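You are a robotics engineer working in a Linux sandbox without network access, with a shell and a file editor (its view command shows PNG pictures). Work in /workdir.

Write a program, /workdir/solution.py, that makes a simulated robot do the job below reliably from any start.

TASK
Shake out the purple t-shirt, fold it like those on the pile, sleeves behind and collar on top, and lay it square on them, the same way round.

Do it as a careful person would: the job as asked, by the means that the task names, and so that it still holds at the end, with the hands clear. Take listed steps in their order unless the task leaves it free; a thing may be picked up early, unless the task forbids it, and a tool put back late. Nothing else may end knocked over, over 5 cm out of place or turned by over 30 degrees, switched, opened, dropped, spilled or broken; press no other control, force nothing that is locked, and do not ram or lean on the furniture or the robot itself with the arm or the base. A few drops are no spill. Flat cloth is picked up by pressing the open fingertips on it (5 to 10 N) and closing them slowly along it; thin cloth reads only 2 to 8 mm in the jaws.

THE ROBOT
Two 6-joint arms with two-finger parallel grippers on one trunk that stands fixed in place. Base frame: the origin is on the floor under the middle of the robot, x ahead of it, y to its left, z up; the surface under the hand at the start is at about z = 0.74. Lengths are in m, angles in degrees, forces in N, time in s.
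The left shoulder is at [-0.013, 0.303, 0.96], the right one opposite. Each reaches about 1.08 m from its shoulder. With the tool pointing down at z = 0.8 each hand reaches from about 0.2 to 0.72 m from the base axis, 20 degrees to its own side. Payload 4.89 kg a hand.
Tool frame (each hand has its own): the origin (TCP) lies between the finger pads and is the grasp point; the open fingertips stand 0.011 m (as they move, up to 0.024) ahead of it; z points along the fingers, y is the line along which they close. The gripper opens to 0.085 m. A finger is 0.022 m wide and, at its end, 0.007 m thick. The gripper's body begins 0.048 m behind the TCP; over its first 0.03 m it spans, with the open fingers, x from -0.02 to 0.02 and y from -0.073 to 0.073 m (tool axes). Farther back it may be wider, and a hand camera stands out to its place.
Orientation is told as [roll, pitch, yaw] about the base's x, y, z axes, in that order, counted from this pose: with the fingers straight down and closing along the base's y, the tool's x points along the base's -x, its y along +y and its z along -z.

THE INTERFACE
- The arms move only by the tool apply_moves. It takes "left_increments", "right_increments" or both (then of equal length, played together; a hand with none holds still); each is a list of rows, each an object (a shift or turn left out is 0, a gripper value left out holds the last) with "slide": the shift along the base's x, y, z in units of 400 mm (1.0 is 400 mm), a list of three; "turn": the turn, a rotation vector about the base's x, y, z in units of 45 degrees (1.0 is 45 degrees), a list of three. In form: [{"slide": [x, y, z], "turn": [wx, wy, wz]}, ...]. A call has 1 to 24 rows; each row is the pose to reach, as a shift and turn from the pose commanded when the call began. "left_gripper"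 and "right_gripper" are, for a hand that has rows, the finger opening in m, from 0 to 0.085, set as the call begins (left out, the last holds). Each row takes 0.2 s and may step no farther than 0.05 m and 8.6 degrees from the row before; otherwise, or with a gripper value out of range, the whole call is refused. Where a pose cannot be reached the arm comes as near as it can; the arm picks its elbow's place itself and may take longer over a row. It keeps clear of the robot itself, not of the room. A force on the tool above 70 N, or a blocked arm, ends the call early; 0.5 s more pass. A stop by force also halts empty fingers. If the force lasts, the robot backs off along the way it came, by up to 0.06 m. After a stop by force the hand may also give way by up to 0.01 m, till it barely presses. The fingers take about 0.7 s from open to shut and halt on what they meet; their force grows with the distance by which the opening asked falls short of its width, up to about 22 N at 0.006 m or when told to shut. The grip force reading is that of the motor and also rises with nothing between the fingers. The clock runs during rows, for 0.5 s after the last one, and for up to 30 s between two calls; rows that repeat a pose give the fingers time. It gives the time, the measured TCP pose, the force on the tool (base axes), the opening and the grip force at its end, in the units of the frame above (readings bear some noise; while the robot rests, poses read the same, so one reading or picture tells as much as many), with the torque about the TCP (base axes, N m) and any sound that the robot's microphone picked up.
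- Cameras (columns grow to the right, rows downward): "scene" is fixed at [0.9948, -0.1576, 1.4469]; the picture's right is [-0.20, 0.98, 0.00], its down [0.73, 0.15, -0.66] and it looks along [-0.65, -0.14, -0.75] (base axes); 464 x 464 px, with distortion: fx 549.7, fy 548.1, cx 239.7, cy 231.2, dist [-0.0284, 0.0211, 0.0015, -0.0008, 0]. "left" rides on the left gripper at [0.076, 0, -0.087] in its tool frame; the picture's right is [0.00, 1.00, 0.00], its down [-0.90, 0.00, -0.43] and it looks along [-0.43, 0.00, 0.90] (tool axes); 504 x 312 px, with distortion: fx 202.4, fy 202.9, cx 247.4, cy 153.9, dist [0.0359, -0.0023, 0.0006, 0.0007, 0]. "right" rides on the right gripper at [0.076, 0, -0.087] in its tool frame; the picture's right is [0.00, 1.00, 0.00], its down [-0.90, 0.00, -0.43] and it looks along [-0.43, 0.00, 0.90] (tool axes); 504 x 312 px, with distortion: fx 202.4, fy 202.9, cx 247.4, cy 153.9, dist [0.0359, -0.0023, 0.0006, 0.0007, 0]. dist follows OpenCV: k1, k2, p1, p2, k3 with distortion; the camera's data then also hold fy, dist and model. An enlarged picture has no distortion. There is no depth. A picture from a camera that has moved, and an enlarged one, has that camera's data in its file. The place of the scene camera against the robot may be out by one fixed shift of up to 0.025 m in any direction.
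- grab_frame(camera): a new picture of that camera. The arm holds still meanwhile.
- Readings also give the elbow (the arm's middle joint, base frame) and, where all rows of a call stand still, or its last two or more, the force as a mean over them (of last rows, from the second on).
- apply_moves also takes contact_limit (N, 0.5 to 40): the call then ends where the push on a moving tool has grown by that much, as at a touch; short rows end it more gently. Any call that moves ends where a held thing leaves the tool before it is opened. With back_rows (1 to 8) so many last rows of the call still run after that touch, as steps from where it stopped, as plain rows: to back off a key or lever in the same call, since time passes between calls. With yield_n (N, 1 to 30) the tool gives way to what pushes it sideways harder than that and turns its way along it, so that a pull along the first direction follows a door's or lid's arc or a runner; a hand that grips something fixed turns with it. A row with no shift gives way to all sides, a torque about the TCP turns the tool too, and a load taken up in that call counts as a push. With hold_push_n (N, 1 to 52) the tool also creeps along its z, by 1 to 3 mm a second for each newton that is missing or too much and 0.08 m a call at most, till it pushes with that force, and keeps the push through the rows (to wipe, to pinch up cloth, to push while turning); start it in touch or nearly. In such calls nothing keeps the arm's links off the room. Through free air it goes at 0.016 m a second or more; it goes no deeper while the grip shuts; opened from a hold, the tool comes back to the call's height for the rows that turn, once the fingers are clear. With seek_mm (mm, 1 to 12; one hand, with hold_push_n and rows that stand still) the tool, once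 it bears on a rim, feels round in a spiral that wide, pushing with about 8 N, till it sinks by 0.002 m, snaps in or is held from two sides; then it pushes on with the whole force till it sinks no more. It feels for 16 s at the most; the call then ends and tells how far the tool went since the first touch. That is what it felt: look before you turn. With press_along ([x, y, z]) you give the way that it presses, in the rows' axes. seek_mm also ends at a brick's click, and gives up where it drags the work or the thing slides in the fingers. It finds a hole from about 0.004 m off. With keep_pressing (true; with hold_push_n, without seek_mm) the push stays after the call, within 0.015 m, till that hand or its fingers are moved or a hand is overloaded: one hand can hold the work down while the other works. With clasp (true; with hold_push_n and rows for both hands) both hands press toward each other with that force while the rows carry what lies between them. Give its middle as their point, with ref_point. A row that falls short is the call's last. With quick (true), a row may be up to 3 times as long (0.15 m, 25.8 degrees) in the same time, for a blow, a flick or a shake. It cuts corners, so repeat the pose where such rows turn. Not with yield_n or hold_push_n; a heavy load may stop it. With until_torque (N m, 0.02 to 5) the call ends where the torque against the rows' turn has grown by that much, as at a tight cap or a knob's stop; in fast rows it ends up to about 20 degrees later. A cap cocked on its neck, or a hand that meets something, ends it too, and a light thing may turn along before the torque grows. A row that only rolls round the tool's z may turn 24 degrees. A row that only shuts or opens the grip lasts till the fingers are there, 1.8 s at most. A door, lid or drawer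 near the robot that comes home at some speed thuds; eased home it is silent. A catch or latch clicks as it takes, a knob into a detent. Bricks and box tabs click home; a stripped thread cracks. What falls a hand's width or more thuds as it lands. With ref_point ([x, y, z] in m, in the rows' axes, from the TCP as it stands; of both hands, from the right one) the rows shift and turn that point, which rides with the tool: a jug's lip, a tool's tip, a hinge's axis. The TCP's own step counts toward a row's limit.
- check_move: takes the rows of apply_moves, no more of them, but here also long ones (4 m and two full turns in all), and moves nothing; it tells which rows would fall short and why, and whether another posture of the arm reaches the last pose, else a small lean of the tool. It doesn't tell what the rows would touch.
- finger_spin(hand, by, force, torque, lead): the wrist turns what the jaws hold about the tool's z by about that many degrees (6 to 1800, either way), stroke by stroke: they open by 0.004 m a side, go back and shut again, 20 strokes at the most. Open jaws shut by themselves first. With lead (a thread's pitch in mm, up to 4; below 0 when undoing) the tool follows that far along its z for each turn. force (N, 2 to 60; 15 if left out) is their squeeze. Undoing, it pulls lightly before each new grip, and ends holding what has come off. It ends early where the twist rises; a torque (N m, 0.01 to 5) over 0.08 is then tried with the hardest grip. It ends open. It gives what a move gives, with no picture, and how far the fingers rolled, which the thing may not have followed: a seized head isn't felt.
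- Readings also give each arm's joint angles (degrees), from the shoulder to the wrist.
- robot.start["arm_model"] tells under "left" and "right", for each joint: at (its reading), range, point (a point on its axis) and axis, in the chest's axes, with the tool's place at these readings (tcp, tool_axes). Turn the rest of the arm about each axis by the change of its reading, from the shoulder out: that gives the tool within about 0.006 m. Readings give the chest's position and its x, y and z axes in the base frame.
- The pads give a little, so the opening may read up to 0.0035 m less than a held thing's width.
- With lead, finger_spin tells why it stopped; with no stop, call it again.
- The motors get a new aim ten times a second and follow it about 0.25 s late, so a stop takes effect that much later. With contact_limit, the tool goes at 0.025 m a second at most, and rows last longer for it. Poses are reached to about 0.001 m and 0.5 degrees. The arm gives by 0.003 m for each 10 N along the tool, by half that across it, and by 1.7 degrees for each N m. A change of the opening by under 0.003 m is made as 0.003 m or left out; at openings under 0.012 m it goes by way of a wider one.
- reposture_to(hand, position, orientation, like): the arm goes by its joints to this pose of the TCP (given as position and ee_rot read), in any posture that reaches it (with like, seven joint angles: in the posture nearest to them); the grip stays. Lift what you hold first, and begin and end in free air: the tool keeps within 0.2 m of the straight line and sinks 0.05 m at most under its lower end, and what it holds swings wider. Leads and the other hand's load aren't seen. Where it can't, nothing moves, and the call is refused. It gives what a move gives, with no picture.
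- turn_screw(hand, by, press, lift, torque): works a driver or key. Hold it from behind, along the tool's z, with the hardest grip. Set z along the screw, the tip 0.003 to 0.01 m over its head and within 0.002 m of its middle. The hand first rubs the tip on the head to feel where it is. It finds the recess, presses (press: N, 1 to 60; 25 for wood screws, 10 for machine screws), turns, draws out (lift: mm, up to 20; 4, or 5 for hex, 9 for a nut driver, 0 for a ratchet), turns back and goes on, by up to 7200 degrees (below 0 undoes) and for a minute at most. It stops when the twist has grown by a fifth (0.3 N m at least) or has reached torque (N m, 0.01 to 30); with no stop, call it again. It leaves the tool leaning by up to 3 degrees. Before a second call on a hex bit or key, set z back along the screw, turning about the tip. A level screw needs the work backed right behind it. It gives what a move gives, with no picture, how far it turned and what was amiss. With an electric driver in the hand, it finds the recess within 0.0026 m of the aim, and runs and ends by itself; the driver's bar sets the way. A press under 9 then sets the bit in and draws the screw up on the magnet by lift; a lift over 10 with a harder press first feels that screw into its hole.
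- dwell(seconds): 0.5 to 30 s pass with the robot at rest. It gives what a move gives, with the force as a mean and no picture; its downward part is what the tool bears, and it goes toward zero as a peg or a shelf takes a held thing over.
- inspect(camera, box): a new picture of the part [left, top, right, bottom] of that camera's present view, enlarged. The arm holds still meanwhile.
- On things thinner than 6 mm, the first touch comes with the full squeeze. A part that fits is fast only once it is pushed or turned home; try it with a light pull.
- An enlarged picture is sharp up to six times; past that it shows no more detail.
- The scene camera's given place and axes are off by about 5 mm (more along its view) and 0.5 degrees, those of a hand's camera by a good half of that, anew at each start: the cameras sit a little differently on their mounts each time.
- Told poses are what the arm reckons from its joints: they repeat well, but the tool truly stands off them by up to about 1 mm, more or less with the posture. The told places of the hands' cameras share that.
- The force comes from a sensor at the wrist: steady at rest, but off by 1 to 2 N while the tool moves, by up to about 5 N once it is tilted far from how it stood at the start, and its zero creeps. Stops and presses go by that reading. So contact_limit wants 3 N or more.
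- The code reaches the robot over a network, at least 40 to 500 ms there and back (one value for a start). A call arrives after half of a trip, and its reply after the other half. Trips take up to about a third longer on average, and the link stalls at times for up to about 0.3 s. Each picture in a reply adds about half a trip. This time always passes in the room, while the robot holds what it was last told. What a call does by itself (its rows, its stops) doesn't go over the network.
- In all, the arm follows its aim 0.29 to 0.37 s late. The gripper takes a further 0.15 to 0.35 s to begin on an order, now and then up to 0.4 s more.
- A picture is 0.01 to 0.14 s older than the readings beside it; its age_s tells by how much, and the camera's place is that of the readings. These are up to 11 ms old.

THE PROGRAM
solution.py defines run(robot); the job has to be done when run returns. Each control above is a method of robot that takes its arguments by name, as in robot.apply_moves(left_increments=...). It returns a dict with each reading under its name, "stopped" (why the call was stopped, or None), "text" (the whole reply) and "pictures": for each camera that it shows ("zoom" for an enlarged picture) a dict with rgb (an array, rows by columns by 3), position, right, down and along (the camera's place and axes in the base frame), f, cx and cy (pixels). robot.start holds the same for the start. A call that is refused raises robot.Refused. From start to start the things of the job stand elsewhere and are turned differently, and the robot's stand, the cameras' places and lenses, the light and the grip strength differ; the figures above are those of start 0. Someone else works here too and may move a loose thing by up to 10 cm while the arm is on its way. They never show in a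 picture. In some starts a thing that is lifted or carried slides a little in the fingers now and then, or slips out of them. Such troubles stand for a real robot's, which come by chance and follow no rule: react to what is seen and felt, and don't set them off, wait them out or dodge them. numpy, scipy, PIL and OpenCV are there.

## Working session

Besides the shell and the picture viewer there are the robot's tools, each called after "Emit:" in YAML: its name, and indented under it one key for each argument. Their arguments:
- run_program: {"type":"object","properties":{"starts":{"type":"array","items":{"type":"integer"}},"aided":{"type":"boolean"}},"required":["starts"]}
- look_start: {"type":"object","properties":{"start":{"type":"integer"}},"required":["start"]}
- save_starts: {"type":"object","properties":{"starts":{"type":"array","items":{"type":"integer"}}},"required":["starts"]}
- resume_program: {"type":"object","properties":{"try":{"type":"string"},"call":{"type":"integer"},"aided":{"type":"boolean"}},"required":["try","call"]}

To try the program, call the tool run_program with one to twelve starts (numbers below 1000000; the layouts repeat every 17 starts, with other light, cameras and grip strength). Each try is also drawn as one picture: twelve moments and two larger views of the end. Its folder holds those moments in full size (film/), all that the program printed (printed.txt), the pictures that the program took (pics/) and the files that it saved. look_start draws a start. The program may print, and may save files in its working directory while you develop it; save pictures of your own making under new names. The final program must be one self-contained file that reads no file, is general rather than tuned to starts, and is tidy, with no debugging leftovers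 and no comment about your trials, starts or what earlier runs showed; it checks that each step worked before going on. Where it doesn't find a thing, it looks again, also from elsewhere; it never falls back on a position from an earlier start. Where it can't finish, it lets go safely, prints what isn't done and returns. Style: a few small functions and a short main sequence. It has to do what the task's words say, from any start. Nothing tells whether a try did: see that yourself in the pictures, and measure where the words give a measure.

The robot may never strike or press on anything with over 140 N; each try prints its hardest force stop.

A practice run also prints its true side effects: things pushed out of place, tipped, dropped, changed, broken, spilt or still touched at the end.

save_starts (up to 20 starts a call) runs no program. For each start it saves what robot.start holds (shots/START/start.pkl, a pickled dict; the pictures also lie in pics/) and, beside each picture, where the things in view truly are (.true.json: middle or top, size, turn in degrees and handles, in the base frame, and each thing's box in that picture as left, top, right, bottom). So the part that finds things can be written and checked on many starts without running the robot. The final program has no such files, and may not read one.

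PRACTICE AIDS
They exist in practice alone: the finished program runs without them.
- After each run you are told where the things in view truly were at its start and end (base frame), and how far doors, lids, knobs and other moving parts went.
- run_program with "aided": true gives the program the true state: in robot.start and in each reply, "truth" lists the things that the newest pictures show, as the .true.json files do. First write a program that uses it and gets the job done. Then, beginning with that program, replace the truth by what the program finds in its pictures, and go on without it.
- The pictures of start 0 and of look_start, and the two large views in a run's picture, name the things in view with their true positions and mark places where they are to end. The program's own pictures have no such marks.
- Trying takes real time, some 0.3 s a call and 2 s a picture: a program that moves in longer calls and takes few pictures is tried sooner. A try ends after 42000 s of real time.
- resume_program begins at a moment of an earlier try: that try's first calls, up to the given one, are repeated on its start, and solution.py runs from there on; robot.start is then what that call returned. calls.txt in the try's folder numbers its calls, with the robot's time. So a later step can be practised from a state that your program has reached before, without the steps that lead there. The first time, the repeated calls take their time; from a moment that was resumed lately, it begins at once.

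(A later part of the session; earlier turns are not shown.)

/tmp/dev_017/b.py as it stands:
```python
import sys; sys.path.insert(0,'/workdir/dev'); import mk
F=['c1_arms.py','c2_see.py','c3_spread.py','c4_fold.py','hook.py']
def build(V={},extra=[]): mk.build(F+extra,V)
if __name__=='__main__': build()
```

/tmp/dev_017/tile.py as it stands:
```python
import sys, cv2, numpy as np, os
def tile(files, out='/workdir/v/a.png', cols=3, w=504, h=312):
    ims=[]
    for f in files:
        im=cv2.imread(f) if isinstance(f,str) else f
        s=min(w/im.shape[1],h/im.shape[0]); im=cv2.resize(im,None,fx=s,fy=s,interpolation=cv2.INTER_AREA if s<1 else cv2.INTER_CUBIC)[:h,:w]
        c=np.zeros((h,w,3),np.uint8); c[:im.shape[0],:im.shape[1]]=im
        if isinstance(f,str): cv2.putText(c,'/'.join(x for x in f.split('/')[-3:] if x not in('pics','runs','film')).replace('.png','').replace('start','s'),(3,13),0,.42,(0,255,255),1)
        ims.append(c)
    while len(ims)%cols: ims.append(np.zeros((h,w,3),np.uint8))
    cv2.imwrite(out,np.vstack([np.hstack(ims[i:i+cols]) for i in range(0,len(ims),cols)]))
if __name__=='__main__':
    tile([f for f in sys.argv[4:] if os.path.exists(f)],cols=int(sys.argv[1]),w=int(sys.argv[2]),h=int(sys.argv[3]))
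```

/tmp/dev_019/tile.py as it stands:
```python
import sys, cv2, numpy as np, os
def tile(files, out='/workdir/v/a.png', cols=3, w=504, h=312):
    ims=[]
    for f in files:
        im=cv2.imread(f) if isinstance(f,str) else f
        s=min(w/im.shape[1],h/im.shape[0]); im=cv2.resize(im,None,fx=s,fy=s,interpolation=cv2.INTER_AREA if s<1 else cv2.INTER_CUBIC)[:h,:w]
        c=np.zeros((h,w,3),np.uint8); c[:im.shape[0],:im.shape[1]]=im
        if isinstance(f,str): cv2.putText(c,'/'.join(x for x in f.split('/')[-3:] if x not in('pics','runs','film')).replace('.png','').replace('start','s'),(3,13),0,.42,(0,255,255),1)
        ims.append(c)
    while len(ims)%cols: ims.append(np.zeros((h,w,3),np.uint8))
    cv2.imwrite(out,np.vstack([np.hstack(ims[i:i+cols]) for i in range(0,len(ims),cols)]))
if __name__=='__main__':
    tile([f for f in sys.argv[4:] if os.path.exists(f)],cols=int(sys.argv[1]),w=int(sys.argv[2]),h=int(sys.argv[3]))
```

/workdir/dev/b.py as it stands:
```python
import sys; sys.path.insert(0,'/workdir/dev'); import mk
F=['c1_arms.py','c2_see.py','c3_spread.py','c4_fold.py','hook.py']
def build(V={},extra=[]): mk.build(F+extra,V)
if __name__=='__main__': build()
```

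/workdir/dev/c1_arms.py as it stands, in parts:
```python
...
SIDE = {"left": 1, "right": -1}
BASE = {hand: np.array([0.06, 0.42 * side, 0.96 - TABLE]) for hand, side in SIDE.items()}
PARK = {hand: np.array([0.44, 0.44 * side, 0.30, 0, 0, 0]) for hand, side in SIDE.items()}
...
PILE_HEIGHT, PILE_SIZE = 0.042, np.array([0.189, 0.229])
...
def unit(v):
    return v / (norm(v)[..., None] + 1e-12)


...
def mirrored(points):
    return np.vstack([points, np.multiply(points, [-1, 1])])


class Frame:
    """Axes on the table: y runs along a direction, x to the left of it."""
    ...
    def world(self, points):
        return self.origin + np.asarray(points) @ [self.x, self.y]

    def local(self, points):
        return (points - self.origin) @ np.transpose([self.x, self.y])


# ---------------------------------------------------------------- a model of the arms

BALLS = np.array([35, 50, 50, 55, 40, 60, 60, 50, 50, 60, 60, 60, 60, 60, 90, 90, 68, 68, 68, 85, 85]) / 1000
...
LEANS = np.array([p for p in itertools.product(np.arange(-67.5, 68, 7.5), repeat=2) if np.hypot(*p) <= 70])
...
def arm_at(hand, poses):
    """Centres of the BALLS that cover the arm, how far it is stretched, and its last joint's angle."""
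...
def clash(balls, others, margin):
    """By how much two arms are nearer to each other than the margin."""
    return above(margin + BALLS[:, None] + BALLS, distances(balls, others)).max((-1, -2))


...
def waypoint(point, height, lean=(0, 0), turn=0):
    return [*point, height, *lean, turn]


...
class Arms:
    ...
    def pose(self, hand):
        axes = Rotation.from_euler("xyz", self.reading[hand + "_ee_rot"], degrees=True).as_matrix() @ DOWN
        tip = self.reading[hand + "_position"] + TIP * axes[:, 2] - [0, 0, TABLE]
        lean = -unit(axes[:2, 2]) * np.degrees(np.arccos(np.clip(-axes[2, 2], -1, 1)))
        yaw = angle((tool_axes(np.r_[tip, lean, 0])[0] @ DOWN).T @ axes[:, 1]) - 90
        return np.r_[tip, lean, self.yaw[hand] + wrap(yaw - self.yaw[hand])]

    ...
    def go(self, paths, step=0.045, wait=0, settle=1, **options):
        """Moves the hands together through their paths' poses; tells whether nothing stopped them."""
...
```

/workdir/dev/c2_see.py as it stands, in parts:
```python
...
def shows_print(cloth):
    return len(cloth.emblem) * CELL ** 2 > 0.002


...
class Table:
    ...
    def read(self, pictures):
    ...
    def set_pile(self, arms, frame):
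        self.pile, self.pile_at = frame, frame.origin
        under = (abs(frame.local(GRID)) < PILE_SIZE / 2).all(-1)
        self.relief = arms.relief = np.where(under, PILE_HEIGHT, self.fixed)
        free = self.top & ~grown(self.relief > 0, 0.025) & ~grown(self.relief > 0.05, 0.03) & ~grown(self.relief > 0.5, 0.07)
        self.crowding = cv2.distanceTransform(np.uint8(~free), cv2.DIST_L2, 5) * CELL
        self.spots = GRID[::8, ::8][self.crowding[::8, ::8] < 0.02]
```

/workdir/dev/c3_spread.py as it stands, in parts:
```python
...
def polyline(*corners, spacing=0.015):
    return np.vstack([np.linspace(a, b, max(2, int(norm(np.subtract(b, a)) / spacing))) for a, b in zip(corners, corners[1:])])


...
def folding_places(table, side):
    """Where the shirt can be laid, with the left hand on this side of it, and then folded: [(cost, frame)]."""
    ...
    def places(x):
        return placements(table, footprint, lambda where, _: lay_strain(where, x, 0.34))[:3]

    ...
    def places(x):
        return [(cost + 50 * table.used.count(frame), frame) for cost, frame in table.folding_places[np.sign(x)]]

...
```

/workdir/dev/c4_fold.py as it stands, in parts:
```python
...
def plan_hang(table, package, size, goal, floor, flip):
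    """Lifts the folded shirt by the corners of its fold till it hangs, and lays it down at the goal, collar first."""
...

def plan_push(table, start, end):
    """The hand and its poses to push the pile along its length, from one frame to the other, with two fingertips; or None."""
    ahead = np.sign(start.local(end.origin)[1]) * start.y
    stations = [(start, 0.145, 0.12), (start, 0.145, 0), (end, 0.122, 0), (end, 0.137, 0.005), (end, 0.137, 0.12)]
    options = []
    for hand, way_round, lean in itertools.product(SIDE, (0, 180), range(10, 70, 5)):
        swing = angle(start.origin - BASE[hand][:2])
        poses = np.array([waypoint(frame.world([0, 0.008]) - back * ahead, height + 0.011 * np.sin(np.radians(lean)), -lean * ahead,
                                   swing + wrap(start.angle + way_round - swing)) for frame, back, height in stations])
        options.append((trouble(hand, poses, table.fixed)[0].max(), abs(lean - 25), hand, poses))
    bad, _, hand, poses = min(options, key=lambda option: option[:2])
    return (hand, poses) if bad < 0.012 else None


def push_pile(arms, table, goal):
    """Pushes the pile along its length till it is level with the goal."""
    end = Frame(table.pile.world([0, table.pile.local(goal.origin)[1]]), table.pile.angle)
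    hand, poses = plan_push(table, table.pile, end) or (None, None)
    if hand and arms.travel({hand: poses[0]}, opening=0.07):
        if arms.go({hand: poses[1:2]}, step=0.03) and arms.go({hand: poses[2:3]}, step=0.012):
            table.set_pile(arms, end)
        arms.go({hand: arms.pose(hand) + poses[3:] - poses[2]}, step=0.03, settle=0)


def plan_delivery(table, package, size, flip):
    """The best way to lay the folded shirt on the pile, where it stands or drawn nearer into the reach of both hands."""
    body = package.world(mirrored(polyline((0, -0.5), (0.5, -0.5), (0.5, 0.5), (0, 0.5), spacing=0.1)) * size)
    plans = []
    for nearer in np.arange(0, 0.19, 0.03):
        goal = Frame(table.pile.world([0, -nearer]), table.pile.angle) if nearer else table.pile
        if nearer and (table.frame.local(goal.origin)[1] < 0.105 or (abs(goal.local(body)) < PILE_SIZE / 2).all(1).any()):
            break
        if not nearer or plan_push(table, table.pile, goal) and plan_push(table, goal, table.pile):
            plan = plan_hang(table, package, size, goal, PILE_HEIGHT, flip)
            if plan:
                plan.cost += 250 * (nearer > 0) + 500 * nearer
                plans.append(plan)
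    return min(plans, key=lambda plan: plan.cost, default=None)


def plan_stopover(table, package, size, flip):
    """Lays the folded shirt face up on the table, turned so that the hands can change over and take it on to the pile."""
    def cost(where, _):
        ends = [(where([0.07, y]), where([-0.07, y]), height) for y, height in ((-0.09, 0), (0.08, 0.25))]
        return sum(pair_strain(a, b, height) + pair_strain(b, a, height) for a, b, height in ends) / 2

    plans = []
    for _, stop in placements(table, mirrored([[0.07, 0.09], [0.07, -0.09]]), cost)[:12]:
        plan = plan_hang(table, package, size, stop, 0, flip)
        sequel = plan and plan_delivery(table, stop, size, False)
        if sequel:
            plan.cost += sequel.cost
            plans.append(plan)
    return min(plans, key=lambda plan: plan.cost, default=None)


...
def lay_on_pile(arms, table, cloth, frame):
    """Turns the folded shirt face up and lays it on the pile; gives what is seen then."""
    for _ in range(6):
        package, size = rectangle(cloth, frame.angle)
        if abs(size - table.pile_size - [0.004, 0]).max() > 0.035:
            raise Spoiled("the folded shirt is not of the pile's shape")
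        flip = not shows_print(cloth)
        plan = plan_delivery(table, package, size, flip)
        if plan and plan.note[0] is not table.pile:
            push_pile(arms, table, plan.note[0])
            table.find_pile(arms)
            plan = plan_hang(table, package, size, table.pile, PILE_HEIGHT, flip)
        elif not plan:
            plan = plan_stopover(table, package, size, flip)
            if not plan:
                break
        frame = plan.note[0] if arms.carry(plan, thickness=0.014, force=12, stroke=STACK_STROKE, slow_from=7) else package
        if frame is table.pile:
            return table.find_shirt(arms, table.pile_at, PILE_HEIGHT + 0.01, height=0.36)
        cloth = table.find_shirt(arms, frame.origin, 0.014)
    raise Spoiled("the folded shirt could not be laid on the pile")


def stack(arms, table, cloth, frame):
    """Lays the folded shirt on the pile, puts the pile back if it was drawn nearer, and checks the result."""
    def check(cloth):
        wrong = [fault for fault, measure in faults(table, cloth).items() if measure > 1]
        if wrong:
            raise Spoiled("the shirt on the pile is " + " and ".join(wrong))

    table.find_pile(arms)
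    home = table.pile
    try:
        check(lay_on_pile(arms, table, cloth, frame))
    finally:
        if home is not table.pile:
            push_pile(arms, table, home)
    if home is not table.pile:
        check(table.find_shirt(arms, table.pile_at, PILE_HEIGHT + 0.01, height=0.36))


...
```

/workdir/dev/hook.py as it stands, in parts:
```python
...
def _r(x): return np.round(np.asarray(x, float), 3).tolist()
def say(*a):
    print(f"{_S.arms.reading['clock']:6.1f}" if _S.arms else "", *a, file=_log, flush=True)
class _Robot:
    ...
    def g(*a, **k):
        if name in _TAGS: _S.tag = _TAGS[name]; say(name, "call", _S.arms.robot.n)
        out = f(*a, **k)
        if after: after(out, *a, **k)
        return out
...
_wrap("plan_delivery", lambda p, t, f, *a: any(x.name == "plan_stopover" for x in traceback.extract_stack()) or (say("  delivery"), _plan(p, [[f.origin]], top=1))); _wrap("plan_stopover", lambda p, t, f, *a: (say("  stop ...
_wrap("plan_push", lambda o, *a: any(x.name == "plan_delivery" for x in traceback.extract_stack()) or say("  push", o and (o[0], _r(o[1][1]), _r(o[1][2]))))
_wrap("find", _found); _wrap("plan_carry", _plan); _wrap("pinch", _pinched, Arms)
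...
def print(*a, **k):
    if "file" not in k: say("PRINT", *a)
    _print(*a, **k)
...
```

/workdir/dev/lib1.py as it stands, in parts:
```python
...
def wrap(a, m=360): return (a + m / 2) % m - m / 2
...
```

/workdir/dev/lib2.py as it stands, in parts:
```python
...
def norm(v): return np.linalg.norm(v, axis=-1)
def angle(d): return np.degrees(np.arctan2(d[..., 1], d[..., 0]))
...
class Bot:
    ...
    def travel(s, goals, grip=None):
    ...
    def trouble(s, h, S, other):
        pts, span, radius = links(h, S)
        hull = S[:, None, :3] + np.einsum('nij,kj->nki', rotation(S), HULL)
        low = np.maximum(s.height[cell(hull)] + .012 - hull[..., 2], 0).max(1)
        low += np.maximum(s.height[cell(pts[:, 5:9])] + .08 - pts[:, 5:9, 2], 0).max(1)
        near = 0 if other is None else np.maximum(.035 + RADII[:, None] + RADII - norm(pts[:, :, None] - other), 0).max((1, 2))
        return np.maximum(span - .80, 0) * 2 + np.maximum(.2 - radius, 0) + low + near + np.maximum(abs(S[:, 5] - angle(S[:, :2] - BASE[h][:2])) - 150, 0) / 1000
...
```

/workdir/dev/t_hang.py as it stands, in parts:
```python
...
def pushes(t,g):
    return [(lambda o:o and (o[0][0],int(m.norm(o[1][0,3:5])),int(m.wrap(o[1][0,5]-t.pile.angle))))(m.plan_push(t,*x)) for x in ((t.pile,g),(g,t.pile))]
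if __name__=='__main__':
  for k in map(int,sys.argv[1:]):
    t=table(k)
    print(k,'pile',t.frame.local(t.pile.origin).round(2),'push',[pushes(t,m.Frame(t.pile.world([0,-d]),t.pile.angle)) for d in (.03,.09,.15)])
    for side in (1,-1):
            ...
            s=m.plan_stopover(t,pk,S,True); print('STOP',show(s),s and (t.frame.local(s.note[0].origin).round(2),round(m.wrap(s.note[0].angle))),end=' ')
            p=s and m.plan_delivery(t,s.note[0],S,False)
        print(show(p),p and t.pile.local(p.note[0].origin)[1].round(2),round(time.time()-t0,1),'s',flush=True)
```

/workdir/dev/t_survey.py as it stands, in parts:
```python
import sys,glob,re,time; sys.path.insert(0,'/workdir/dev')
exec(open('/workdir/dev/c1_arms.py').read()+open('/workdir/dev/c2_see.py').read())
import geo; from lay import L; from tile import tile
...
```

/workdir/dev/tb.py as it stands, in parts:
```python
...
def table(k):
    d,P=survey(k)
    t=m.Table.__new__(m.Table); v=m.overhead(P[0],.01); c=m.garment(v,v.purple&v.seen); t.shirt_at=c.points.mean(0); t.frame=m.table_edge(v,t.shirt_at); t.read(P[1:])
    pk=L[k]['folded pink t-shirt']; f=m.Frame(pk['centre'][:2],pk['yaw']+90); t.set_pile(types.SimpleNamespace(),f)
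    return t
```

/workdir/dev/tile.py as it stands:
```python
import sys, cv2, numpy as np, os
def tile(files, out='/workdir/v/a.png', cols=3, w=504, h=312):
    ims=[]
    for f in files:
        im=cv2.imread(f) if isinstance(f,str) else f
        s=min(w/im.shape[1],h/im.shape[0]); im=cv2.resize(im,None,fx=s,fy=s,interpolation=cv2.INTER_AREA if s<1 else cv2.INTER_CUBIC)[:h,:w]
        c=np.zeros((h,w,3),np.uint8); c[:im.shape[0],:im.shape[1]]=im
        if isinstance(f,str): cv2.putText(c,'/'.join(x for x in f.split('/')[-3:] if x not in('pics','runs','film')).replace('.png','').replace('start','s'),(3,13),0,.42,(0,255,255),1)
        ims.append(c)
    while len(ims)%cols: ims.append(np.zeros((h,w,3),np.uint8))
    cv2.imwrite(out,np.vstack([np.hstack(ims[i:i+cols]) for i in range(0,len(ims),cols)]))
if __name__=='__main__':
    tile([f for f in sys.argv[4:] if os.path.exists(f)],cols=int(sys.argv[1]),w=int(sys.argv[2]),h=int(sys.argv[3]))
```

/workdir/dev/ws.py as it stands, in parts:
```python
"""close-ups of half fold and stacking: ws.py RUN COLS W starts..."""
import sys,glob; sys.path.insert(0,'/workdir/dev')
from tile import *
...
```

```bash
cd /workdir; python3 - <<'E'
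s=open('dev/c4_fold.py').read()
a=s.index('def plan_push'); b=s.index('def plan_stopover')
new='''def plan_push(table, start, end):
    """The hand and its poses to push the pile along its length, from one frame to the other, with shut fingers; or None."""
    ahead = np.sign(start.local(end.origin)[1]) * start.y
    stations = [(start, 0.148, 0.12), (start, 0.148, 0.002), (end, 0.122, 0.002), (end, 0.137, 0.008), (end, 0.137, 0.12)]
    leans = LEANS[LEANS @ ahead < -10]
    options = []
    for hand, turn in itertools.product(SIDE, range(-90, 91, 45)):
        poses = np.tile([waypoint(frame.world([0, 0.008]) - back * ahead, height, turn=turn + angle(start.origin - BASE[hand][:2]))
                         for frame, back, height in stations], (len(leans), 1, 1))
        poses[..., 3:5] = leans[:, None]
        poses[..., 2] += 0.012 * np.sin(np.radians(norm(leans)))[:, None]
        costs = 2e4 * trouble(hand, poses, table.fixed)[0].max(1) + norm(leans + 25 * ahead) + abs(turn) / 10
        options.append((costs.min(), hand, poses[costs.argmin()]))
    cost, hand, poses = min(options, key=lambda option: option[0])
    return (hand, poses) if cost < 250 else None


def push_pile(arms, table, goal):
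    """Pushes the pile along its length till it is level with the goal."""
    end = Frame(table.pile.world([0, table.pile.local(goal.origin)[1]]), table.pile.angle)
    hand, poses = plan_push(table, table.pile, end) or (None, None)
    if hand and arms.travel({hand: poses[0]}, opening=0):
        if arms.go({hand: poses[1:2]}, step=0.03) and arms.go({hand: poses[2:3]}, step=0.012):
            table.set_pile(arms, end)
        arms.go({hand: arms.pose(hand) + poses[3:] - poses[2]}, step=0.03, settle=0)


def pile_places(table):
    """Where the pile stands, and the places nearer to the robot to which it can be pushed and from which it can be put back."""
    goals = [Frame(table.pile.world([0, -nearer]), table.pile.angle) for nearer in np.arange(0.03, 0.19, 0.03)]
    return [table.pile] + [goal for goal in goals if table.frame.local(goal.origin)[1] > 0.085
                           and plan_push(table, table.pile, goal) and plan_push(table, goal, table.pile)]


def plan_delivery(table, package, size, flip, goals):
    """The best way to lay the folded shirt on the pile, with the pile at one of these places."""
    body = package.world(mirrored(polyline((0, -0.5), (0.5, -0.5), (0.5, 0.5), (0, 0.5), spacing=0.1)) * size)
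    plans = []
    for goal in goals:
        nearer = norm(goal.origin - table.pile_at)
        if nearer and (abs(goal.local(body)) < PILE_SIZE / 2 - 0.005).all(1).any():
            break
        plan = plan_hang(table, package, size, goal, PILE_HEIGHT, flip)
        if plan:
            plan.cost += 250 * (nearer > 0) + 500 * nearer
            plans.append(plan)
    return min(plans, key=lambda plan: plan.cost, default=None)


'''
s=s[:a]+new+s[b:]
s=s.replace("def plan_stopover(table, package, size, flip):","def plan_stopover(table, package, size, flip, goals):").replace("plan_delivery(table, stop, size, False)","plan_delivery(table, stop, size, False, goals)")
s=s.replace('''        flip = not shows_print(cloth)
        plan = plan_delivery(table, package, size, flip)''','''        flip, goals = not shows_print(cloth), pile_places(table)
        plan = plan_delivery(table, package, size, flip, goals)''').replace("plan = plan_stopover(table, package, size, flip)","plan = plan_stopover(table, package, size, flip, goals)")
open('dev/c4_fold.py','w').write(s)
h=open('dev/hook.py').read()
h=h.replace('''any(x.name == "plan_delivery" for x in traceback.extract_stack()) or say("  push"''','''any(x.name == "pile_places" for x in traceback.extract_stack()) or say("  push"''')
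open('dev/hook.py','w').write(h)
t=open('dev/t_hang.py').read()
t=t.replace("(o[0][0],int(m.norm(o[1][0,3:5])),int(m.wrap(o[1][0,5]-t.pile.angle)))","(o[0][0],*(o[1][0,3:5]@np.transpose([t.pile.x,t.pile.y])).round().astype(int).tolist())")
t=t.replace("t=table(k)\n","t=table(k); G=m.pile_places(t)\n").replace("S,True)","S,True,G)").replace("S,False)","S,False,G)").replace("'push',[","'goals',len(G),'push',[")
open('dev/t_hang.py','w').write(t)
E
python3 dev/b.py; cd dev; export OMP_NUM_THREADS=1; (python3 t_hang.py 0 2 4 6 8 10 > /tmp/a.txt 2>&1 &  python3 t_hang.py 9 11 12 13 14 16 > /tmp/b.txt 2>&1; wait); cat /tmp/a.txt /tmp/b.txt | tr -d "'"
```

```text
[]
0 pile [-0.41  0.25] goals 6 push [[(r, 3, 27), (l, 0, -34)], [(r, 3, 27), (l, 0, -34)], [(r, 3, 27), (l, 0, -34)]]
   1 package [0.06 0.27] 34 STOP (832, [(l, 0, 22, 33, 33), (r, 0, 15, 23, 16)]) (array([0.06, 0.14]), -86) (609, [(l, 0, 7, 54, 30), (r, 0, 30, 30, 10)]) -0.15 22.9 s
   -1 package [-0.18  0.24] -146 (580, [(r, 0, 0, 27, 27), (l, 0, 22, 54, 50)]) -0.15 2.0 s
2 pile [-0.39  0.23] goals 5 push [[(r, 0, 21), (l, -5, -27)], [(r, 0, 21), (l, 6, -26)], [(r, 0, 21), (r, 48, -15)]]
   1 package [0.09 0.32] 34 STOP (772, [(l, 0, 22, 31, 31), (r, 0, 0, 23, 7)]) (array([0.03, 0.14]), -106) (608, [(l, 0, 7, 37, 30), (r, 0, 37, 37, 7)]) -0.12 22.3 s
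   -1 package [-0.13  0.27] -126 (667, [(r, 0, 0, 15, 7), (l, 0, 37, 53, 33)]) -0.09 1.8 s
4 pile [-0.37  0.23] goals 4 push [[(r, 0, 27), (r, -35, -13)], [(r, 0, 27), (r, 63, -14)], [(r, 0, 27), None]]
   1 package [0.13 0.18] 55 STOP None None None None 20.1 s
   -1 package [-0.12  0.24] -135 STOP None None None None 14.6 s
6 pile [-0.41  0.19] goals 2 push [[(r, -1, 27), (l, 3, -10)], [(r, -1, 27), None], [(r, -1, 27), None]]
   1 package [0.08 0.3 ] 45 STOP (352, [(l, 0, 7, 33, 33), (r, 0, 15, 29, 29)]) (array([-0.03,  0.14]), -105) (244, [(l, 0, 0, 37, 23), (r, 0, 30, 30, 7)]) 0.0 6.1 s
   -1 package [-0.17  0.33] -145 (329, [(r, 0, 0, 16, 7), (l, 0, 37, 43, 43)]) 0.0 0.4 s
8 pile [-0.37  0.21] goals 3 push [[(r, 2, 24), (l, 15, -23)], [(r, 2, 24), None], [(r, 2, 24), None]]
   1 package [0.07 0.28] 34 STOP (449, [(l, 0, 15, 31, 31), (r, 0, 0, 23, 7)]) (array([0.03, 0.13]), -106) (317, [(l, 0, 7, 53, 23), (r, 0, 37, 37, 27)]) 0.0 7.6 s
   -1 package [-0.13  0.22] -136 (355, [(r, 0, 0, 27, 27), (l, 0, 37, 54, 37)]) 0.0 0.6 s
10 pile [-0.38  0.26] goals 7 push [[(l, 51, 14), (l, -1, -24)], [(l, 51, 14), (l, -1, -24)], [(l, 51, 14), (l, -1, -24)]]
   1 package [-0.05  0.35] -11 STOP (268, [(l, 0, 0, 30, 30), (r, 0, 7, 45, 45)]) (array([-0.08,  0.15]), 99) (171, [(l, 0, 7, 29, 29), (r, 0, 22, 30, 30)]) 0.0 17.6 s
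   -1 package [0.   0.17] 159 (36, [(r, 0, 0, 27, 27), (l, 0, 7, 33, 33)]) 0.0 1.3 s
9 pile [-0.35  0.25] goals 5 push [[(r, -1, 27), (l, 8, -31)], [(r, -1, 27), (l, 12, -24)], [(r, -1, 27), None]]
   1 package [0.1  0.27] 45 STOP (750, [(l, 0, 15, 33, 33), (r, 0, 15, 33, 27)]) (array([0.05, 0.14]), -105) (596, [(l, 0, 7, 42, 30), (r, 0, 37, 37, 31)]) -0.09 23.4 s
   -1 package [-0.11  0.3 ] -135 (551, [(r, 0, 0, 27, 23), (l, 0, 22, 45, 27)]) -0.09 1.9 s
11 pile [-0.4   0.23] goals 5 push [[(r, 0, 27), (l, 0, -27)], [(r, 0, 27), (l, 0, -27)], [(r, 0, 27), (l, 0, -27)]]
   1 package [0.06 0.29] 35 STOP (633, [(l, 0, 15, 31, 31), (r, 0, 0, 30, 30)]) (array([-0.02,  0.13]), -105) (514, [(l, 0, 0, 37, 31), (r, 0, 29, 31, 10)]) -0.12 23.6 s
   -1 package [-0.15  0.28] -125 (492, [(r, 0, 0, 23, 23), (l, 0, 30, 42, 42)]) -0.12 1.9 s
12 pile [-0.39  0.25] goals 5 push [[(r, 2, 24), (l, 12, -30)], [(r, 2, 24), (l, 12, -30)], [(r, 2, 24), None]]
   1 package [0.08 0.25] 55 STOP (675, [(l, 0, 15, 30, 30), (r, 0, 7, 27, 23)]) (array([-0.02,  0.13]), -105) (556, [(l, 0, 0, 48, 16), (r, 0, 30, 37, 37)]) -0.06 22.4 s
   -1 package [-0.16  0.2 ] -155 STOP (749, [(r, 0, 0, 27, 23), (l, 0, 15, 60, 57)]) (array([-0.02,  0.13]), -105) (556, [(l, 0, 0, 48, 16), (r, 0, 30, 37, 37)]) -0.06 18.6 s
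13 pile [-0.35  0.25] goals 4 push [[(r, 3, 24), (l, 11, -30)], [(r, 3, 24), (l, 17, -16)], [(r, 3, 24), None]]
   1 package [0.07 0.27] 34 STOP (678, [(l, 0, 7, 37, 37), (r, 0, 7, 23, 16)]) (array([0.01, 0.13]), -106) (559, [(l, 0, 0, 48, 23), (r, 0, 30, 31, 27)]) -0.06 9.2 s
   -1 package [-0.13  0.27] -136 (532, [(r, 0, 0, 27, 23), (l, 0, 22, 38, 37)]) -0.09 0.7 s
14 pile [-0.37  0.19] goals 4 push [[(r, 0, 21), (l, 0, -21)], [(r, 0, 21), (l, 11, -10)], [(r, 0, 21), None]]
   1 package [0.1  0.33] 35 STOP (551, [(l, 0, 22, 31, 31), (r, 0, 0, 23, 22)]) (array([0.04, 0.14]), -105) (406, [(l, 0, 0, 64, 31), (r, 0, 30, 48, 48)]) 0.0 8.9 s
   -1 package [-0.14  0.28] -145 (441, [(r, 0, 0, 22, 7), (l, 0, 37, 61, 50)]) 0.0 0.7 s
16 pile [-0.39  0.25] goals 5 push [[(r, -1, 24), (l, 1, -24)], [(r, -1, 24), (l, 13, -11)], [(r, -1, 24), None]]
   1 package [0.11 0.26] 44 STOP (411, [(l, 0, 0, 33, 33), (r, 0, 14, 29, 29)]) (array([-0.08,  0.14]), -106) (314, [(l, 0, 0, 37, 21), (r, 0, 37, 43, 37)]) 0.0 11.7 s
   -1 package [-0.12  0.28] -146 (296, [(r, 0, 0, 27, 23), (l, 0, 37, 40, 30)]) 0.0 1.7 s
```

```bash
cd /workdir; python3 - <<'E'
s=open('dev/c4_fold.py').read()
a=s.index('def plan_push'); b=s.index('def plan_delivery')
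new='''def plan_push(table, start, shift):
    """How shut fingers can push the pile along one of its axes, and where the other hand waits; or None."""
    ahead = unit(start.world(shift) - start.origin)
    rim = start.world([0, 0.008] - unit(shift) * (PILE_SIZE / 2 + 0.007))
    stations = [(-0.026, 0.12), (-0.026, 0.002), (norm(shift), 0.002), (norm(shift) - 0.015, 0.008), (norm(shift) - 0.015, 0.12)]
    leans = LEANS[LEANS @ ahead < -10]
    rests = [("right", {"left": PARK["left"]}), ("left", {"right": PARK["right"]}),
             ("left", {"right": np.array(waypoint(table.frame.world([-0.5, 0.3]), 0.34, turn=table.frame.angle - 20))})]
    options = []
    for (hand, rest), turn in itertools.product(rests, range(-90, 91, 45)):
        poses = np.tile([waypoint(rim + along * ahead, height, turn=turn + angle(rim - BASE[hand][:2]))
                         for along, height in stations], (len(leans), 1, 1))
        poses[..., 3:5] = leans[:, None]
        poses[..., 2] += 0.012 * np.sin(np.radians(norm(leans)))[:, None]
        bad, balls = trouble(hand, poses, table.fixed)
        bad += clash(balls, arm_at(*next(iter(rest.items())))[0], 0.035)
        costs = 2e4 * bad.max(1) + norm(leans + 25 * ahead) + abs(turn) / 10
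        options.append(SimpleNamespace(cost=costs.min(), hand=hand, rest=rest, poses=poses[costs.argmin()], end=start.shifted(shift)))
    best = min(options, key=lambda option: option.cost)
    return best if best.cost < 250 else None


def push_pile(arms, table, goal, axes):
    """Pushes the pile to the goal, first along one of its axes and then along the other."""
    for axis in np.eye(2)[axes]:
        shift = axis * table.pile.local(goal.origin)
        plan = norm(shift) > 0.018 and plan_push(table, table.pile, shift)
        if plan and arms.travel({plan.hand: plan.poses[0], **plan.rest}, opening=0):
            if arms.go({plan.hand: plan.poses[1:2]}, step=0.03) and arms.go({plan.hand: plan.poses[2:3]}, step=0.012):
                table.set_pile(arms, plan.end)
            arms.go({plan.hand: arms.pose(plan.hand) + plan.poses[3:] - plan.poses[2]}, step=0.03, settle=0)


def pile_places(table):
    """Where the pile stands, and the places nearer to the left arm to which it can be pushed and from which it can be put back."""
    def both_ways(start, shift):
        return not shift.any() or plan_push(table, start, shift) and plan_push(table, start.shifted(shift), -shift)

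    places = [table.pile]
    for aside in np.outer([0, 0.06, 0.12], [1, 0]):
        if both_ways(table.pile, aside):
            start = table.pile.shifted(aside)
            places += [start.shifted(nearer) for nearer in np.outer(np.arange(not aside.any(), 7), [0, -0.03])
                       if table.frame.local(start.world(nearer))[1] > 0.1 and both_ways(start, nearer)]
    return places


'''
s=s[:a]+new+s[b:]
s=s.replace('''        nearer = norm(goal.origin - table.pile_at)
        if nearer and (abs(goal.local(body)) < PILE_SIZE / 2 - 0.005).all(1).any():
            break
        plan = plan_hang(table, package, size, goal, PILE_HEIGHT, flip)
        if plan:
            plan.cost += 250 * (nearer > 0) + 500 * nearer
            plans.append(plan)''','''        shift = table.pile.local(goal.origin).round(3)
        swept = [table.pile.shifted(shift * part) for part in ([1, 0], [1, 0.5], [1, 1]) if shift.any()]
        if not any((abs(frame.local(body)) < PILE_SIZE / 2 - 0.005).all(1).any() for frame in swept):
            plan = plan_hang(table, package, size, goal, PILE_HEIGHT, flip)
            if plan:
                plan.cost += 200 * np.count_nonzero(shift) + 500 * abs(shift).sum()
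                plans.append(plan)''')
s=s.replace("push_pile(arms, table, plan.note[0])","push_pile(arms, table, plan.note[0], [0, 1])").replace("push_pile(arms, table, home)","push_pile(arms, table, home, [1, 0])")
open('dev/c4_fold.py','w').write(s)
s=open('dev/c1_arms.py').read()
s=s.replace('''        return (points - self.origin) @ np.transpose([self.x, self.y])
''','''        return (points - self.origin) @ np.transpose([self.x, self.y])

    def shifted(self, point):
        return Frame(self.world(point), self.angle)
''')
open('dev/c1_arms.py','w').write(s)
h=open('dev/hook.py').read()
h=h.replace("o and (o[0], _r(o[1][1]), _r(o[1][2]))","o and (o.hand, round(o.cost), _r(o.poses[1]), _r(o.poses[2]))")
open('dev/hook.py','w').write(h)
E
cat > dev/t_hang.py <<'E'
from tb import *
S=np.array([.188,.215])
def show(p): return p and (round(p.cost),[(h[0],int(p.pinches[h].askew),int(m.norm(q[0,3:5])),int(m.norm(q[:,3:5]).max()),int(m.norm(q[-1,3:5]))) for h,q in p.paths.items()])
def pushes(t,g):
    x,y=t.pile.local(g.origin).round(3); L=[(t.pile,[x,0]),(t.pile.shifted([x,0]),[0,y]),(g,[0,-y]),(t.pile.shifted([x,0]),[-x,0])]
    return [(lambda o:o and (o.hand[0],round(o.cost)))(m.plan_push(t,f,np.array(s))) for f,s in L if any(s)]
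if __name__=='__main__':
  for k in map(int,sys.argv[1:]):
    t=table(k); t0=time.time(); G=m.pile_places(t)
    print(k,'pile',t.frame.local(t.pile.origin).round(2),'goals',[(100*t.pile.local(g.origin)).round().astype(int).tolist() for g in G],round(time.time()-t0,1))
    for side in (1,-1):
        f=min(m.folding_places(t,side),key=lambda o:o[0])[1]; pk=m.Frame(f.world([0,.32]),f.angle); t0=time.time()
        p=m.plan_delivery(t,pk,S,True,G)
        print('  ',side,'package',t.frame.local(pk.origin).round(2),round(m.wrap(pk.angle)),end=' ')
        if not p:
            s=m.plan_stopover(t,pk,S,True,G); print('STOP',show(s),s and (t.frame.local(s.note[0].origin).round(2),round(m.wrap(s.note[0].angle))),end=' ')
            p=s and m.plan_delivery(t,s.note[0],S,False,G)
        print(show(p),p and (t.pile.local(p.note[0].origin).round(2),pushes(t,p.note[0])),round(time.time()-t0,1),'s',flush=True)
E
python3 dev/b.py; cd dev; export OMP_NUM_THREADS=1; (python3 t_hang.py 0 2 4 6 8 > /tmp/a.txt 2>&1 &  python3 t_hang.py 9 11 12 13 14 > /tmp/b.txt 2>&1; wait); cat /tmp/a.txt /tmp/b.txt | tr -d "'"
```

```text
[]
0 pile [-0.41  0.25] goals [[0, 0], [0, -3], [0, -6], [0, -9], [0, -12], [0, -15], [6, 0], [6, -3], [6, -6], [6, -9], [6, -12], [6, -15], [12, 0], [12, -3], [12, -6], [12, -9], [12, -12], [12, -15], [12, -18]] 3.3
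   1 package [0.06 0.27] 34 STOP (782, [(l, 0, 22, 33, 33), (r, 0, 15, 23, 16)]) (array([0.06, 0.14]), -86) (559, [(l, 0, 7, 54, 30), (r, 0, 30, 30, 10)]) (array([-0.  , -0.15]), [(r, 4), (r, 11)]) 64.5 s
   -1 package [-0.18  0.24] -146 (530, [(r, 0, 0, 27, 27), (l, 0, 22, 54, 50)]) (array([-0.  , -0.15]), [(r, 4), (r, 11)]) 2.4 s
2 pile [-0.39  0.23] goals [[0, 0], [0, -3], [0, -6], [0, -9], [0, -12], [6, 0], [6, -3], [6, -6], [6, -9], [6, -12], [12, 0], [12, -3], [12, -6], [12, -9], [12, -12]] 2.6
   1 package [0.09 0.32] 34 STOP (722, [(l, 0, 22, 31, 31), (r, 0, 0, 23, 7)]) (array([0.03, 0.14]), -106) (558, [(l, 0, 7, 37, 30), (r, 0, 37, 37, 7)]) (array([ 0.  , -0.12]), [(r, 4), (r, 54)]) 46.7 s
   -1 package [-0.13  0.27] -126 (617, [(r, 0, 0, 15, 7), (l, 0, 37, 53, 33)]) (array([ 0.  , -0.09]), [(r, 4), (r, 39)]) 2.4 s
4 pile [-0.37  0.23] goals [[0, 0], [0, -3], [0, -6], [0, -9], [6, 0], [6, -3], [6, -6], [6, -9], [6, -12], [12, 0], [12, -3], [12, -6], [12, -9]] 2.6
   1 package [0.13 0.18] 55 STOP (960, [(l, 0, 7, 30, 30), (r, 0, 22, 33, 23)]) (array([-0.  ,  0.12]), -115) (850, [(l, 0, 14, 43, 27), (r, 0, 52, 52, 27)]) (array([ 0.12, -0.09]), [(r, 2), (r, 2), (r, 32), (r, 2)]) 59.6 s
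   -1 package [-0.12  0.24] -135 STOP (1017, [(r, 0, 0, 23, 23), (l, 0, 29, 50, 30)]) (array([0.1 , 0.13]), -85) (768, [(l, 0, 7, 54, 27), (r, 0, 30, 40, 40)]) (array([ 0.12, -0.06]), [(r, 2), (r, 2), (r, 23), (r, 2)]) 35.8 s
6 pile [-0.41  0.19] goals [[0, 0], [0, -3], [6, 0], [6, -3], [6, -6], [12, 0], [12, -3], [12, -6]] 1.6
   1 package [0.08 0.3 ] 45 STOP (352, [(l, 0, 7, 33, 33), (r, 0, 15, 29, 29)]) (array([-0.03,  0.14]), -105) (244, [(l, 0, 0, 37, 23), (r, 0, 30, 30, 7)]) (array([0., 0.]), []) 23.3 s
   -1 package [-0.17  0.33] -145 (329, [(r, 0, 0, 16, 7), (l, 0, 37, 43, 43)]) (array([0., 0.]), []) 0.8 s
8 pile [-0.37  0.21] goals [[0, 0], [0, -3], [6, 0], [6, -3], [6, -6], [12, 0], [12, -3], [12, -6]] 1.7
   1 package [0.07 0.28] 34 STOP (449, [(l, 0, 15, 31, 31), (r, 0, 0, 23, 7)]) (array([0.03, 0.13]), -106) (317, [(l, 0, 7, 53, 23), (r, 0, 37, 37, 27)]) (array([0., 0.]), []) 32.3 s
   -1 package [-0.13  0.22] -136 (355, [(r, 0, 0, 27, 27), (l, 0, 37, 54, 37)]) (array([0., 0.]), []) 0.8 s
9 pile [-0.35  0.25] goals [[0, 0], [0, -3], [0, -6], [0, -9], [6, 0], [6, -3], [6, -6], [6, -9], [6, -12], [12, 0], [12, -3], [12, -6], [12, -9], [12, -12]] 2.7
   1 package [0.1  0.27] 45 STOP (658, [(l, 0, 15, 33, 33), (r, 0, 15, 33, 27)]) (array([0.05, 0.14]), -105) (505, [(l, 0, 7, 48, 33), (r, 0, 37, 37, 23)]) (array([0.12, 0.  ]), [(r, 2), (r, 2)]) 53.4 s
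   -1 package [-0.11  0.3 ] -135 (501, [(r, 0, 0, 27, 23), (l, 0, 22, 45, 27)]) (array([ 0.  , -0.09]), [(r, 2), (r, 58)]) 1.7 s
11 pile [-0.4   0.23] goals [[0, 0], [0, -3], [0, -6], [0, -9], [0, -12], [6, 0], [6, -3], [6, -6], [6, -9], [6, -12], [12, 0], [12, -3], [12, -6], [12, -9], [12, -12], [12, -15]] 2.7
   1 package [0.06 0.29] 35 STOP (583, [(l, 0, 15, 31, 31), (r, 0, 0, 30, 30)]) (array([-0.02,  0.13]), -105) (464, [(l, 0, 0, 37, 31), (r, 0, 29, 31, 10)]) (array([ 0.  , -0.12]), [(r, 2), (r, 11)]) 52.5 s
   -1 package [-0.15  0.28] -125 (442, [(r, 0, 0, 23, 23), (l, 0, 30, 42, 42)]) (array([ 0.  , -0.12]), [(r, 2), (r, 11)]) 1.7 s
12 pile [-0.39  0.25] goals [[0, 0], [0, -3], [0, -6], [0, -9], [6, 0], [6, -3], [6, -6], [6, -9], [6, -12], [12, 0], [12, -3], [12, -6], [12, -9]] 2.6
   1 package [0.08 0.25] 55 STOP (571, [(l, 0, 15, 30, 30), (r, 0, 7, 27, 23)]) (array([-0.02,  0.13]), -105) (451, [(l, 0, 0, 37, 30), (r, 0, 30, 31, 22)]) (array([ 0.12, -0.  ]), [(r, 2), (r, 2)]) 48.0 s
   -1 package [-0.16  0.2 ] -155 STOP (645, [(r, 0, 0, 27, 23), (l, 0, 15, 60, 57)]) (array([-0.02,  0.13]), -105) (451, [(l, 0, 0, 37, 30), (r, 0, 30, 31, 22)]) (array([ 0.12, -0.  ]), [(r, 2), (r, 2)]) 38.4 s
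13 pile [-0.35  0.25] goals [[0, 0], [0, -3], [0, -6], [0, -9], [6, 0], [6, -3], [6, -6], [6, -9], [6, -12], [12, 0], [12, -3], [12, -6], [12, -9]] 2.8
   1 package [0.07 0.27] 34 STOP (587, [(l, 0, 7, 37, 37), (r, 0, 7, 23, 16)]) (array([0.01, 0.13]), -106) (468, [(l, 0, 0, 37, 33), (r, 0, 30, 31, 15)]) (array([0.12, 0.  ]), [(r, 3), (r, 3)]) 35.9 s
   -1 package [-0.13  0.27] -136 STOP (665, [(r, 0, 0, 23, 23), (l, 0, 22, 45, 45)]) (array([0.07, 0.14]), -86) (466, [(l, 0, 15, 42, 27), (r, 0, 45, 45, 22)]) (array([0.12, 0.  ]), [(r, 3), (r, 3)]) 41.0 s
14 pile [-0.37  0.19] goals [[0, 0], [0, -3], [0, -6], [6, 0], [6, -3], [6, -6], [12, 0], [12, -3], [12, -6]] 1.4
   1 package [0.1  0.33] 35 STOP (551, [(l, 0, 22, 31, 31), (r, 0, 0, 23, 22)]) (array([0.04, 0.14]), -105) (406, [(l, 0, 0, 64, 31), (r, 0, 30, 48, 48)]) (array([0., 0.]), []) 30.8 s
   -1 package [-0.14  0.28] -145 (437, [(r, 0, 0, 15, 7), (l, 0, 22, 38, 33)]) (array([-0.  , -0.06]), [(r, 4), (r, 32)]) 1.1 s
```

```bash
cd /workdir; python3 - <<'E'
s=open('dev/c4_fold.py').read()
s=s.replace('''    """How shut fingers can push the pile along one of its axes, and where the other hand waits; or None."""''','''    """How shut fingers can push the pile along one of its axes; or None."""''')
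a=s.index('    rests = [('); b=s.index('    options = []\n    for (hand, rest)')
s=s[:a]+s[b:]
s=s.replace("for (hand, rest), turn in itertools.product(rests, range(-90, 91, 45)):","for (hand, other), turn in itertools.product(itertools.permutations(SIDE), range(-90, 91, 45)):")
s=s.replace("arm_at(*next(iter(rest.items())))[0]","arm_at(other, PARK[other])[0]").replace("hand=hand, rest=rest, ","hand=hand, ").replace("{plan.hand: plan.poses[0], **plan.rest}","{plan.hand: plan.poses[0]}")
open('dev/c4_fold.py','w').write(s)
E
for s in 51 108 54 50 53 56; do echo == $s; sed "s/{'centre.*//" runs/029_start$s/log.txt | grep -v SHORT | grep -B7 -m1 plan_stacking | cut -c1-150; done; sed -n 108,113p runs/029_start51/calls.txt; python3 dev/ws.py 029 12 330 51 108 54 50 53 56 >/dev/null; python3 - <<'E'
import sys,glob; sys.path.insert(0,'/workdir/dev')
from tile import *
ims=[]
for s in (48,50,51,53,54,56,59,60,62,64,108,66):
    f=sorted(glob.glob(f'/workdir/runs/029_start{s}/w*_half.png'))
    f=[x for x in f if int(os.path.basename(x)[1:3])<int(os.path.basename(sorted(glob.glob(f'/workdir/runs/029_start{s}/w*_placed.png'))[0])[1:3])][-1]
    im=cv2.imread(f); im=np.clip(im*(215/max(60,np.percentile(im,90))),0,255).astype(np.uint8); cv2.putText(im,str(s),(3,24),0,.9,(0,0,255),2); ims.append(im)
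tile(ims,cols=6,w=330,h=330)
E
```

```text
== 51
 261.8   pinch True ('right', 0.0034, [-0.006, 0.002, 0.009], [2.6, -0.2, 7.5]) ('left', 0.0019, [-0.001, -0.013, 0.015], [1.0, 2.3, 8.6])
 265.9   release ('right', 0.0034, [-0.001, 0.001, -0.005]) ('left', 0.0019, [-0.001, -0.0, -0.006])
 276.3   see purple 11 call 111 [0.681, -0.448] area 0.037 emblem 0 whole True 
 278.4   see pink 11 call 113 [0.455, -0.649] area 0.0371 emblem 52 whole True 
 278.4   rect [0.454, -0.648] -62.5 [0.178, 0.211] extent [[-0.092, -0.108], [0.091, 0.112]]
 278.4   pile [0.454, -0.648] -62.5
 278.4   rect [0.681, -0.449] -144.2 [0.181, 0.208] extent [[-0.097, -0.106], [0.092, 0.113]]
 278.4 plan_stacking call 113
== 108
 229.3   pinch True ('left', 0.0019, [0.013, 0.008, 0.008], [-0.7, -1.1, 7.8]) ('right', 0.0026, [0.011, 0.014, 0.004], [-1.8, -1.1, 7.7])
 234.1   release ('left', 0.0019, [0.0, 0.001, -0.005]) ('right', 0.0026, [-0.001, 0.0, -0.004])
 240.2   see purple 10 call 98 [0.762, -0.272] area 0.0408 emblem 0 whole True 
 243.0   see pink 10 call 100 [0.373, -0.522] area 0.0379 emblem 55 whole True 
 243.0   rect [0.373, -0.522] -29.1 [0.18, 0.212] extent [[-0.093, -0.109], [0.092, 0.114]]
 243.0   pile [0.373, -0.522] -29.1
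 243.0   rect [0.764, -0.271] 52.4 [0.185, 0.224] extent [[-0.098, -0.114], [0.094, 0.121]]
 243.0 plan_stacking call 100
== 54
 241.4   release ('left', 0.0035, [0.0, -0.001, -0.003]) ('right', 0.0035, [0.005, -0.003, -0.005])
 244.7    route 4 tight 0.044 cost 44
 249.5   see purple 10 call 98 [0.773, 0.153] area 0.0396 emblem 0 whole True 
 252.1   see pink 10 call 100 [0.707, -0.163] area 0.0377 emblem 50 whole True 
 252.1   rect [0.706, -0.162] -29.4 [0.179, 0.212] extent [[-0.093, -0.108], [0.092, 0.113]]
 252.1   pile [0.706, -0.162] -29.4
 252.1   rect [0.775, 0.151] -27.9 [0.179, 0.228] extent [[-0.096, -0.119], [0.097, 0.123]]
 252.1 plan_stacking call 100
== 50
 212.0   pinch True ('left', 0.0032, [0.014, 0.009, 0.007], [-1.4, -1.5, 6.7]) ('right', 0.0032, [0.009, 0.013, 0.007], [-0.8, -0.7, 8.7])
 216.1   release ('left', 0.0032, [0.0, 0.001, -0.005]) ('right', 0.0027, [-0.0, 0.001, -0.004])
 224.3   see purple 9 call 88 [0.789, -0.249] area 0.0399 emblem 0 whole True 
 227.1   see pink 9 call 90 [0.454, -0.524] area 0.0369 emblem 51 whole True 
 227.1   rect [0.453, -0.523] -16.7 [0.177, 0.21] extent [[-0.091, -0.107], [0.091, 0.112]]
 227.1   pile [0.453, -0.523] -16.7
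 227.1   rect [0.793, -0.248] 40.2 [0.18, 0.226] extent [[-0.096, -0.117], [0.096, 0.125]]
 227.1 plan_stacking call 90
== 53
 490.8   pinch True ('right', 0.0068, [-0.015, -0.007, 0.005], [1.6, 0.9, 7.4]) ('left', 0.0048, [-0.011, -0.011, 0.015], [1.9, 1.4, 7.8])
 494.8   release ('right', 0.004, [-0.002, -0.0, -0.005]) ('left', 0.0044, [-0.001, -0.0, -0.006])
 504.8   see purple 15 call 168 [0.614, -0.429] area 0.0425 emblem 0 whole True 
 507.4   see pink 15 call 170 [0.41, -0.605] area 0.0372 emblem 52 whole True 
 507.4   rect [0.409, -0.604] -42.9 [0.178, 0.211] extent [[-0.091, -0.108], [0.092, 0.113]]
 507.4   pile [0.409, -0.604] -42.9
 507.4   rect [0.612, -0.43] -159.4 [0.189, 0.226] extent [[-0.098, -0.115], [0.097, 0.12]]
 507.4 plan_stacking call 170
== 56
 263.4   pinch True ('left', 0.0059, [0.018, -0.001, 0.005], [-2.4, -0.5, 8.2]) ('right', 0.0053, [0.018, 0.0, 0.006], [-2.0, -0.4, 6.9])
 267.7   release ('left', 0.0055, [-0.0, 0.001, -0.003]) ('right', 0.0053, [0.0, -0.001, -0.003])
 274.4   see purple 9 call 90 [0.727, 0.091] area 0.0385 emblem 0 whole True 
 277.7   see pink 9 call 92 [0.58, -0.244] area 0.0373 emblem 53 whole True 
 277.7   rect [0.579, -0.244] 19.6 [0.178, 0.212] extent [[-0.091, -0.109], [0.092, 0.113]]
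 277.7   pile [0.579, -0.244] 19.6
 277.7   rect [0.728, 0.09] 1.5 [0.181, 0.213] extent [[-0.095, -0.109], [0.093, 0.113]]
 277.7 plan_stacking call 92
108 268.8 s apply_moves
109 274.4 s apply_moves
110 276.3 s apply_moves
111 276.4 s grab_frame
112 278.4 s apply_moves
113 278.5 s grab_frame
```

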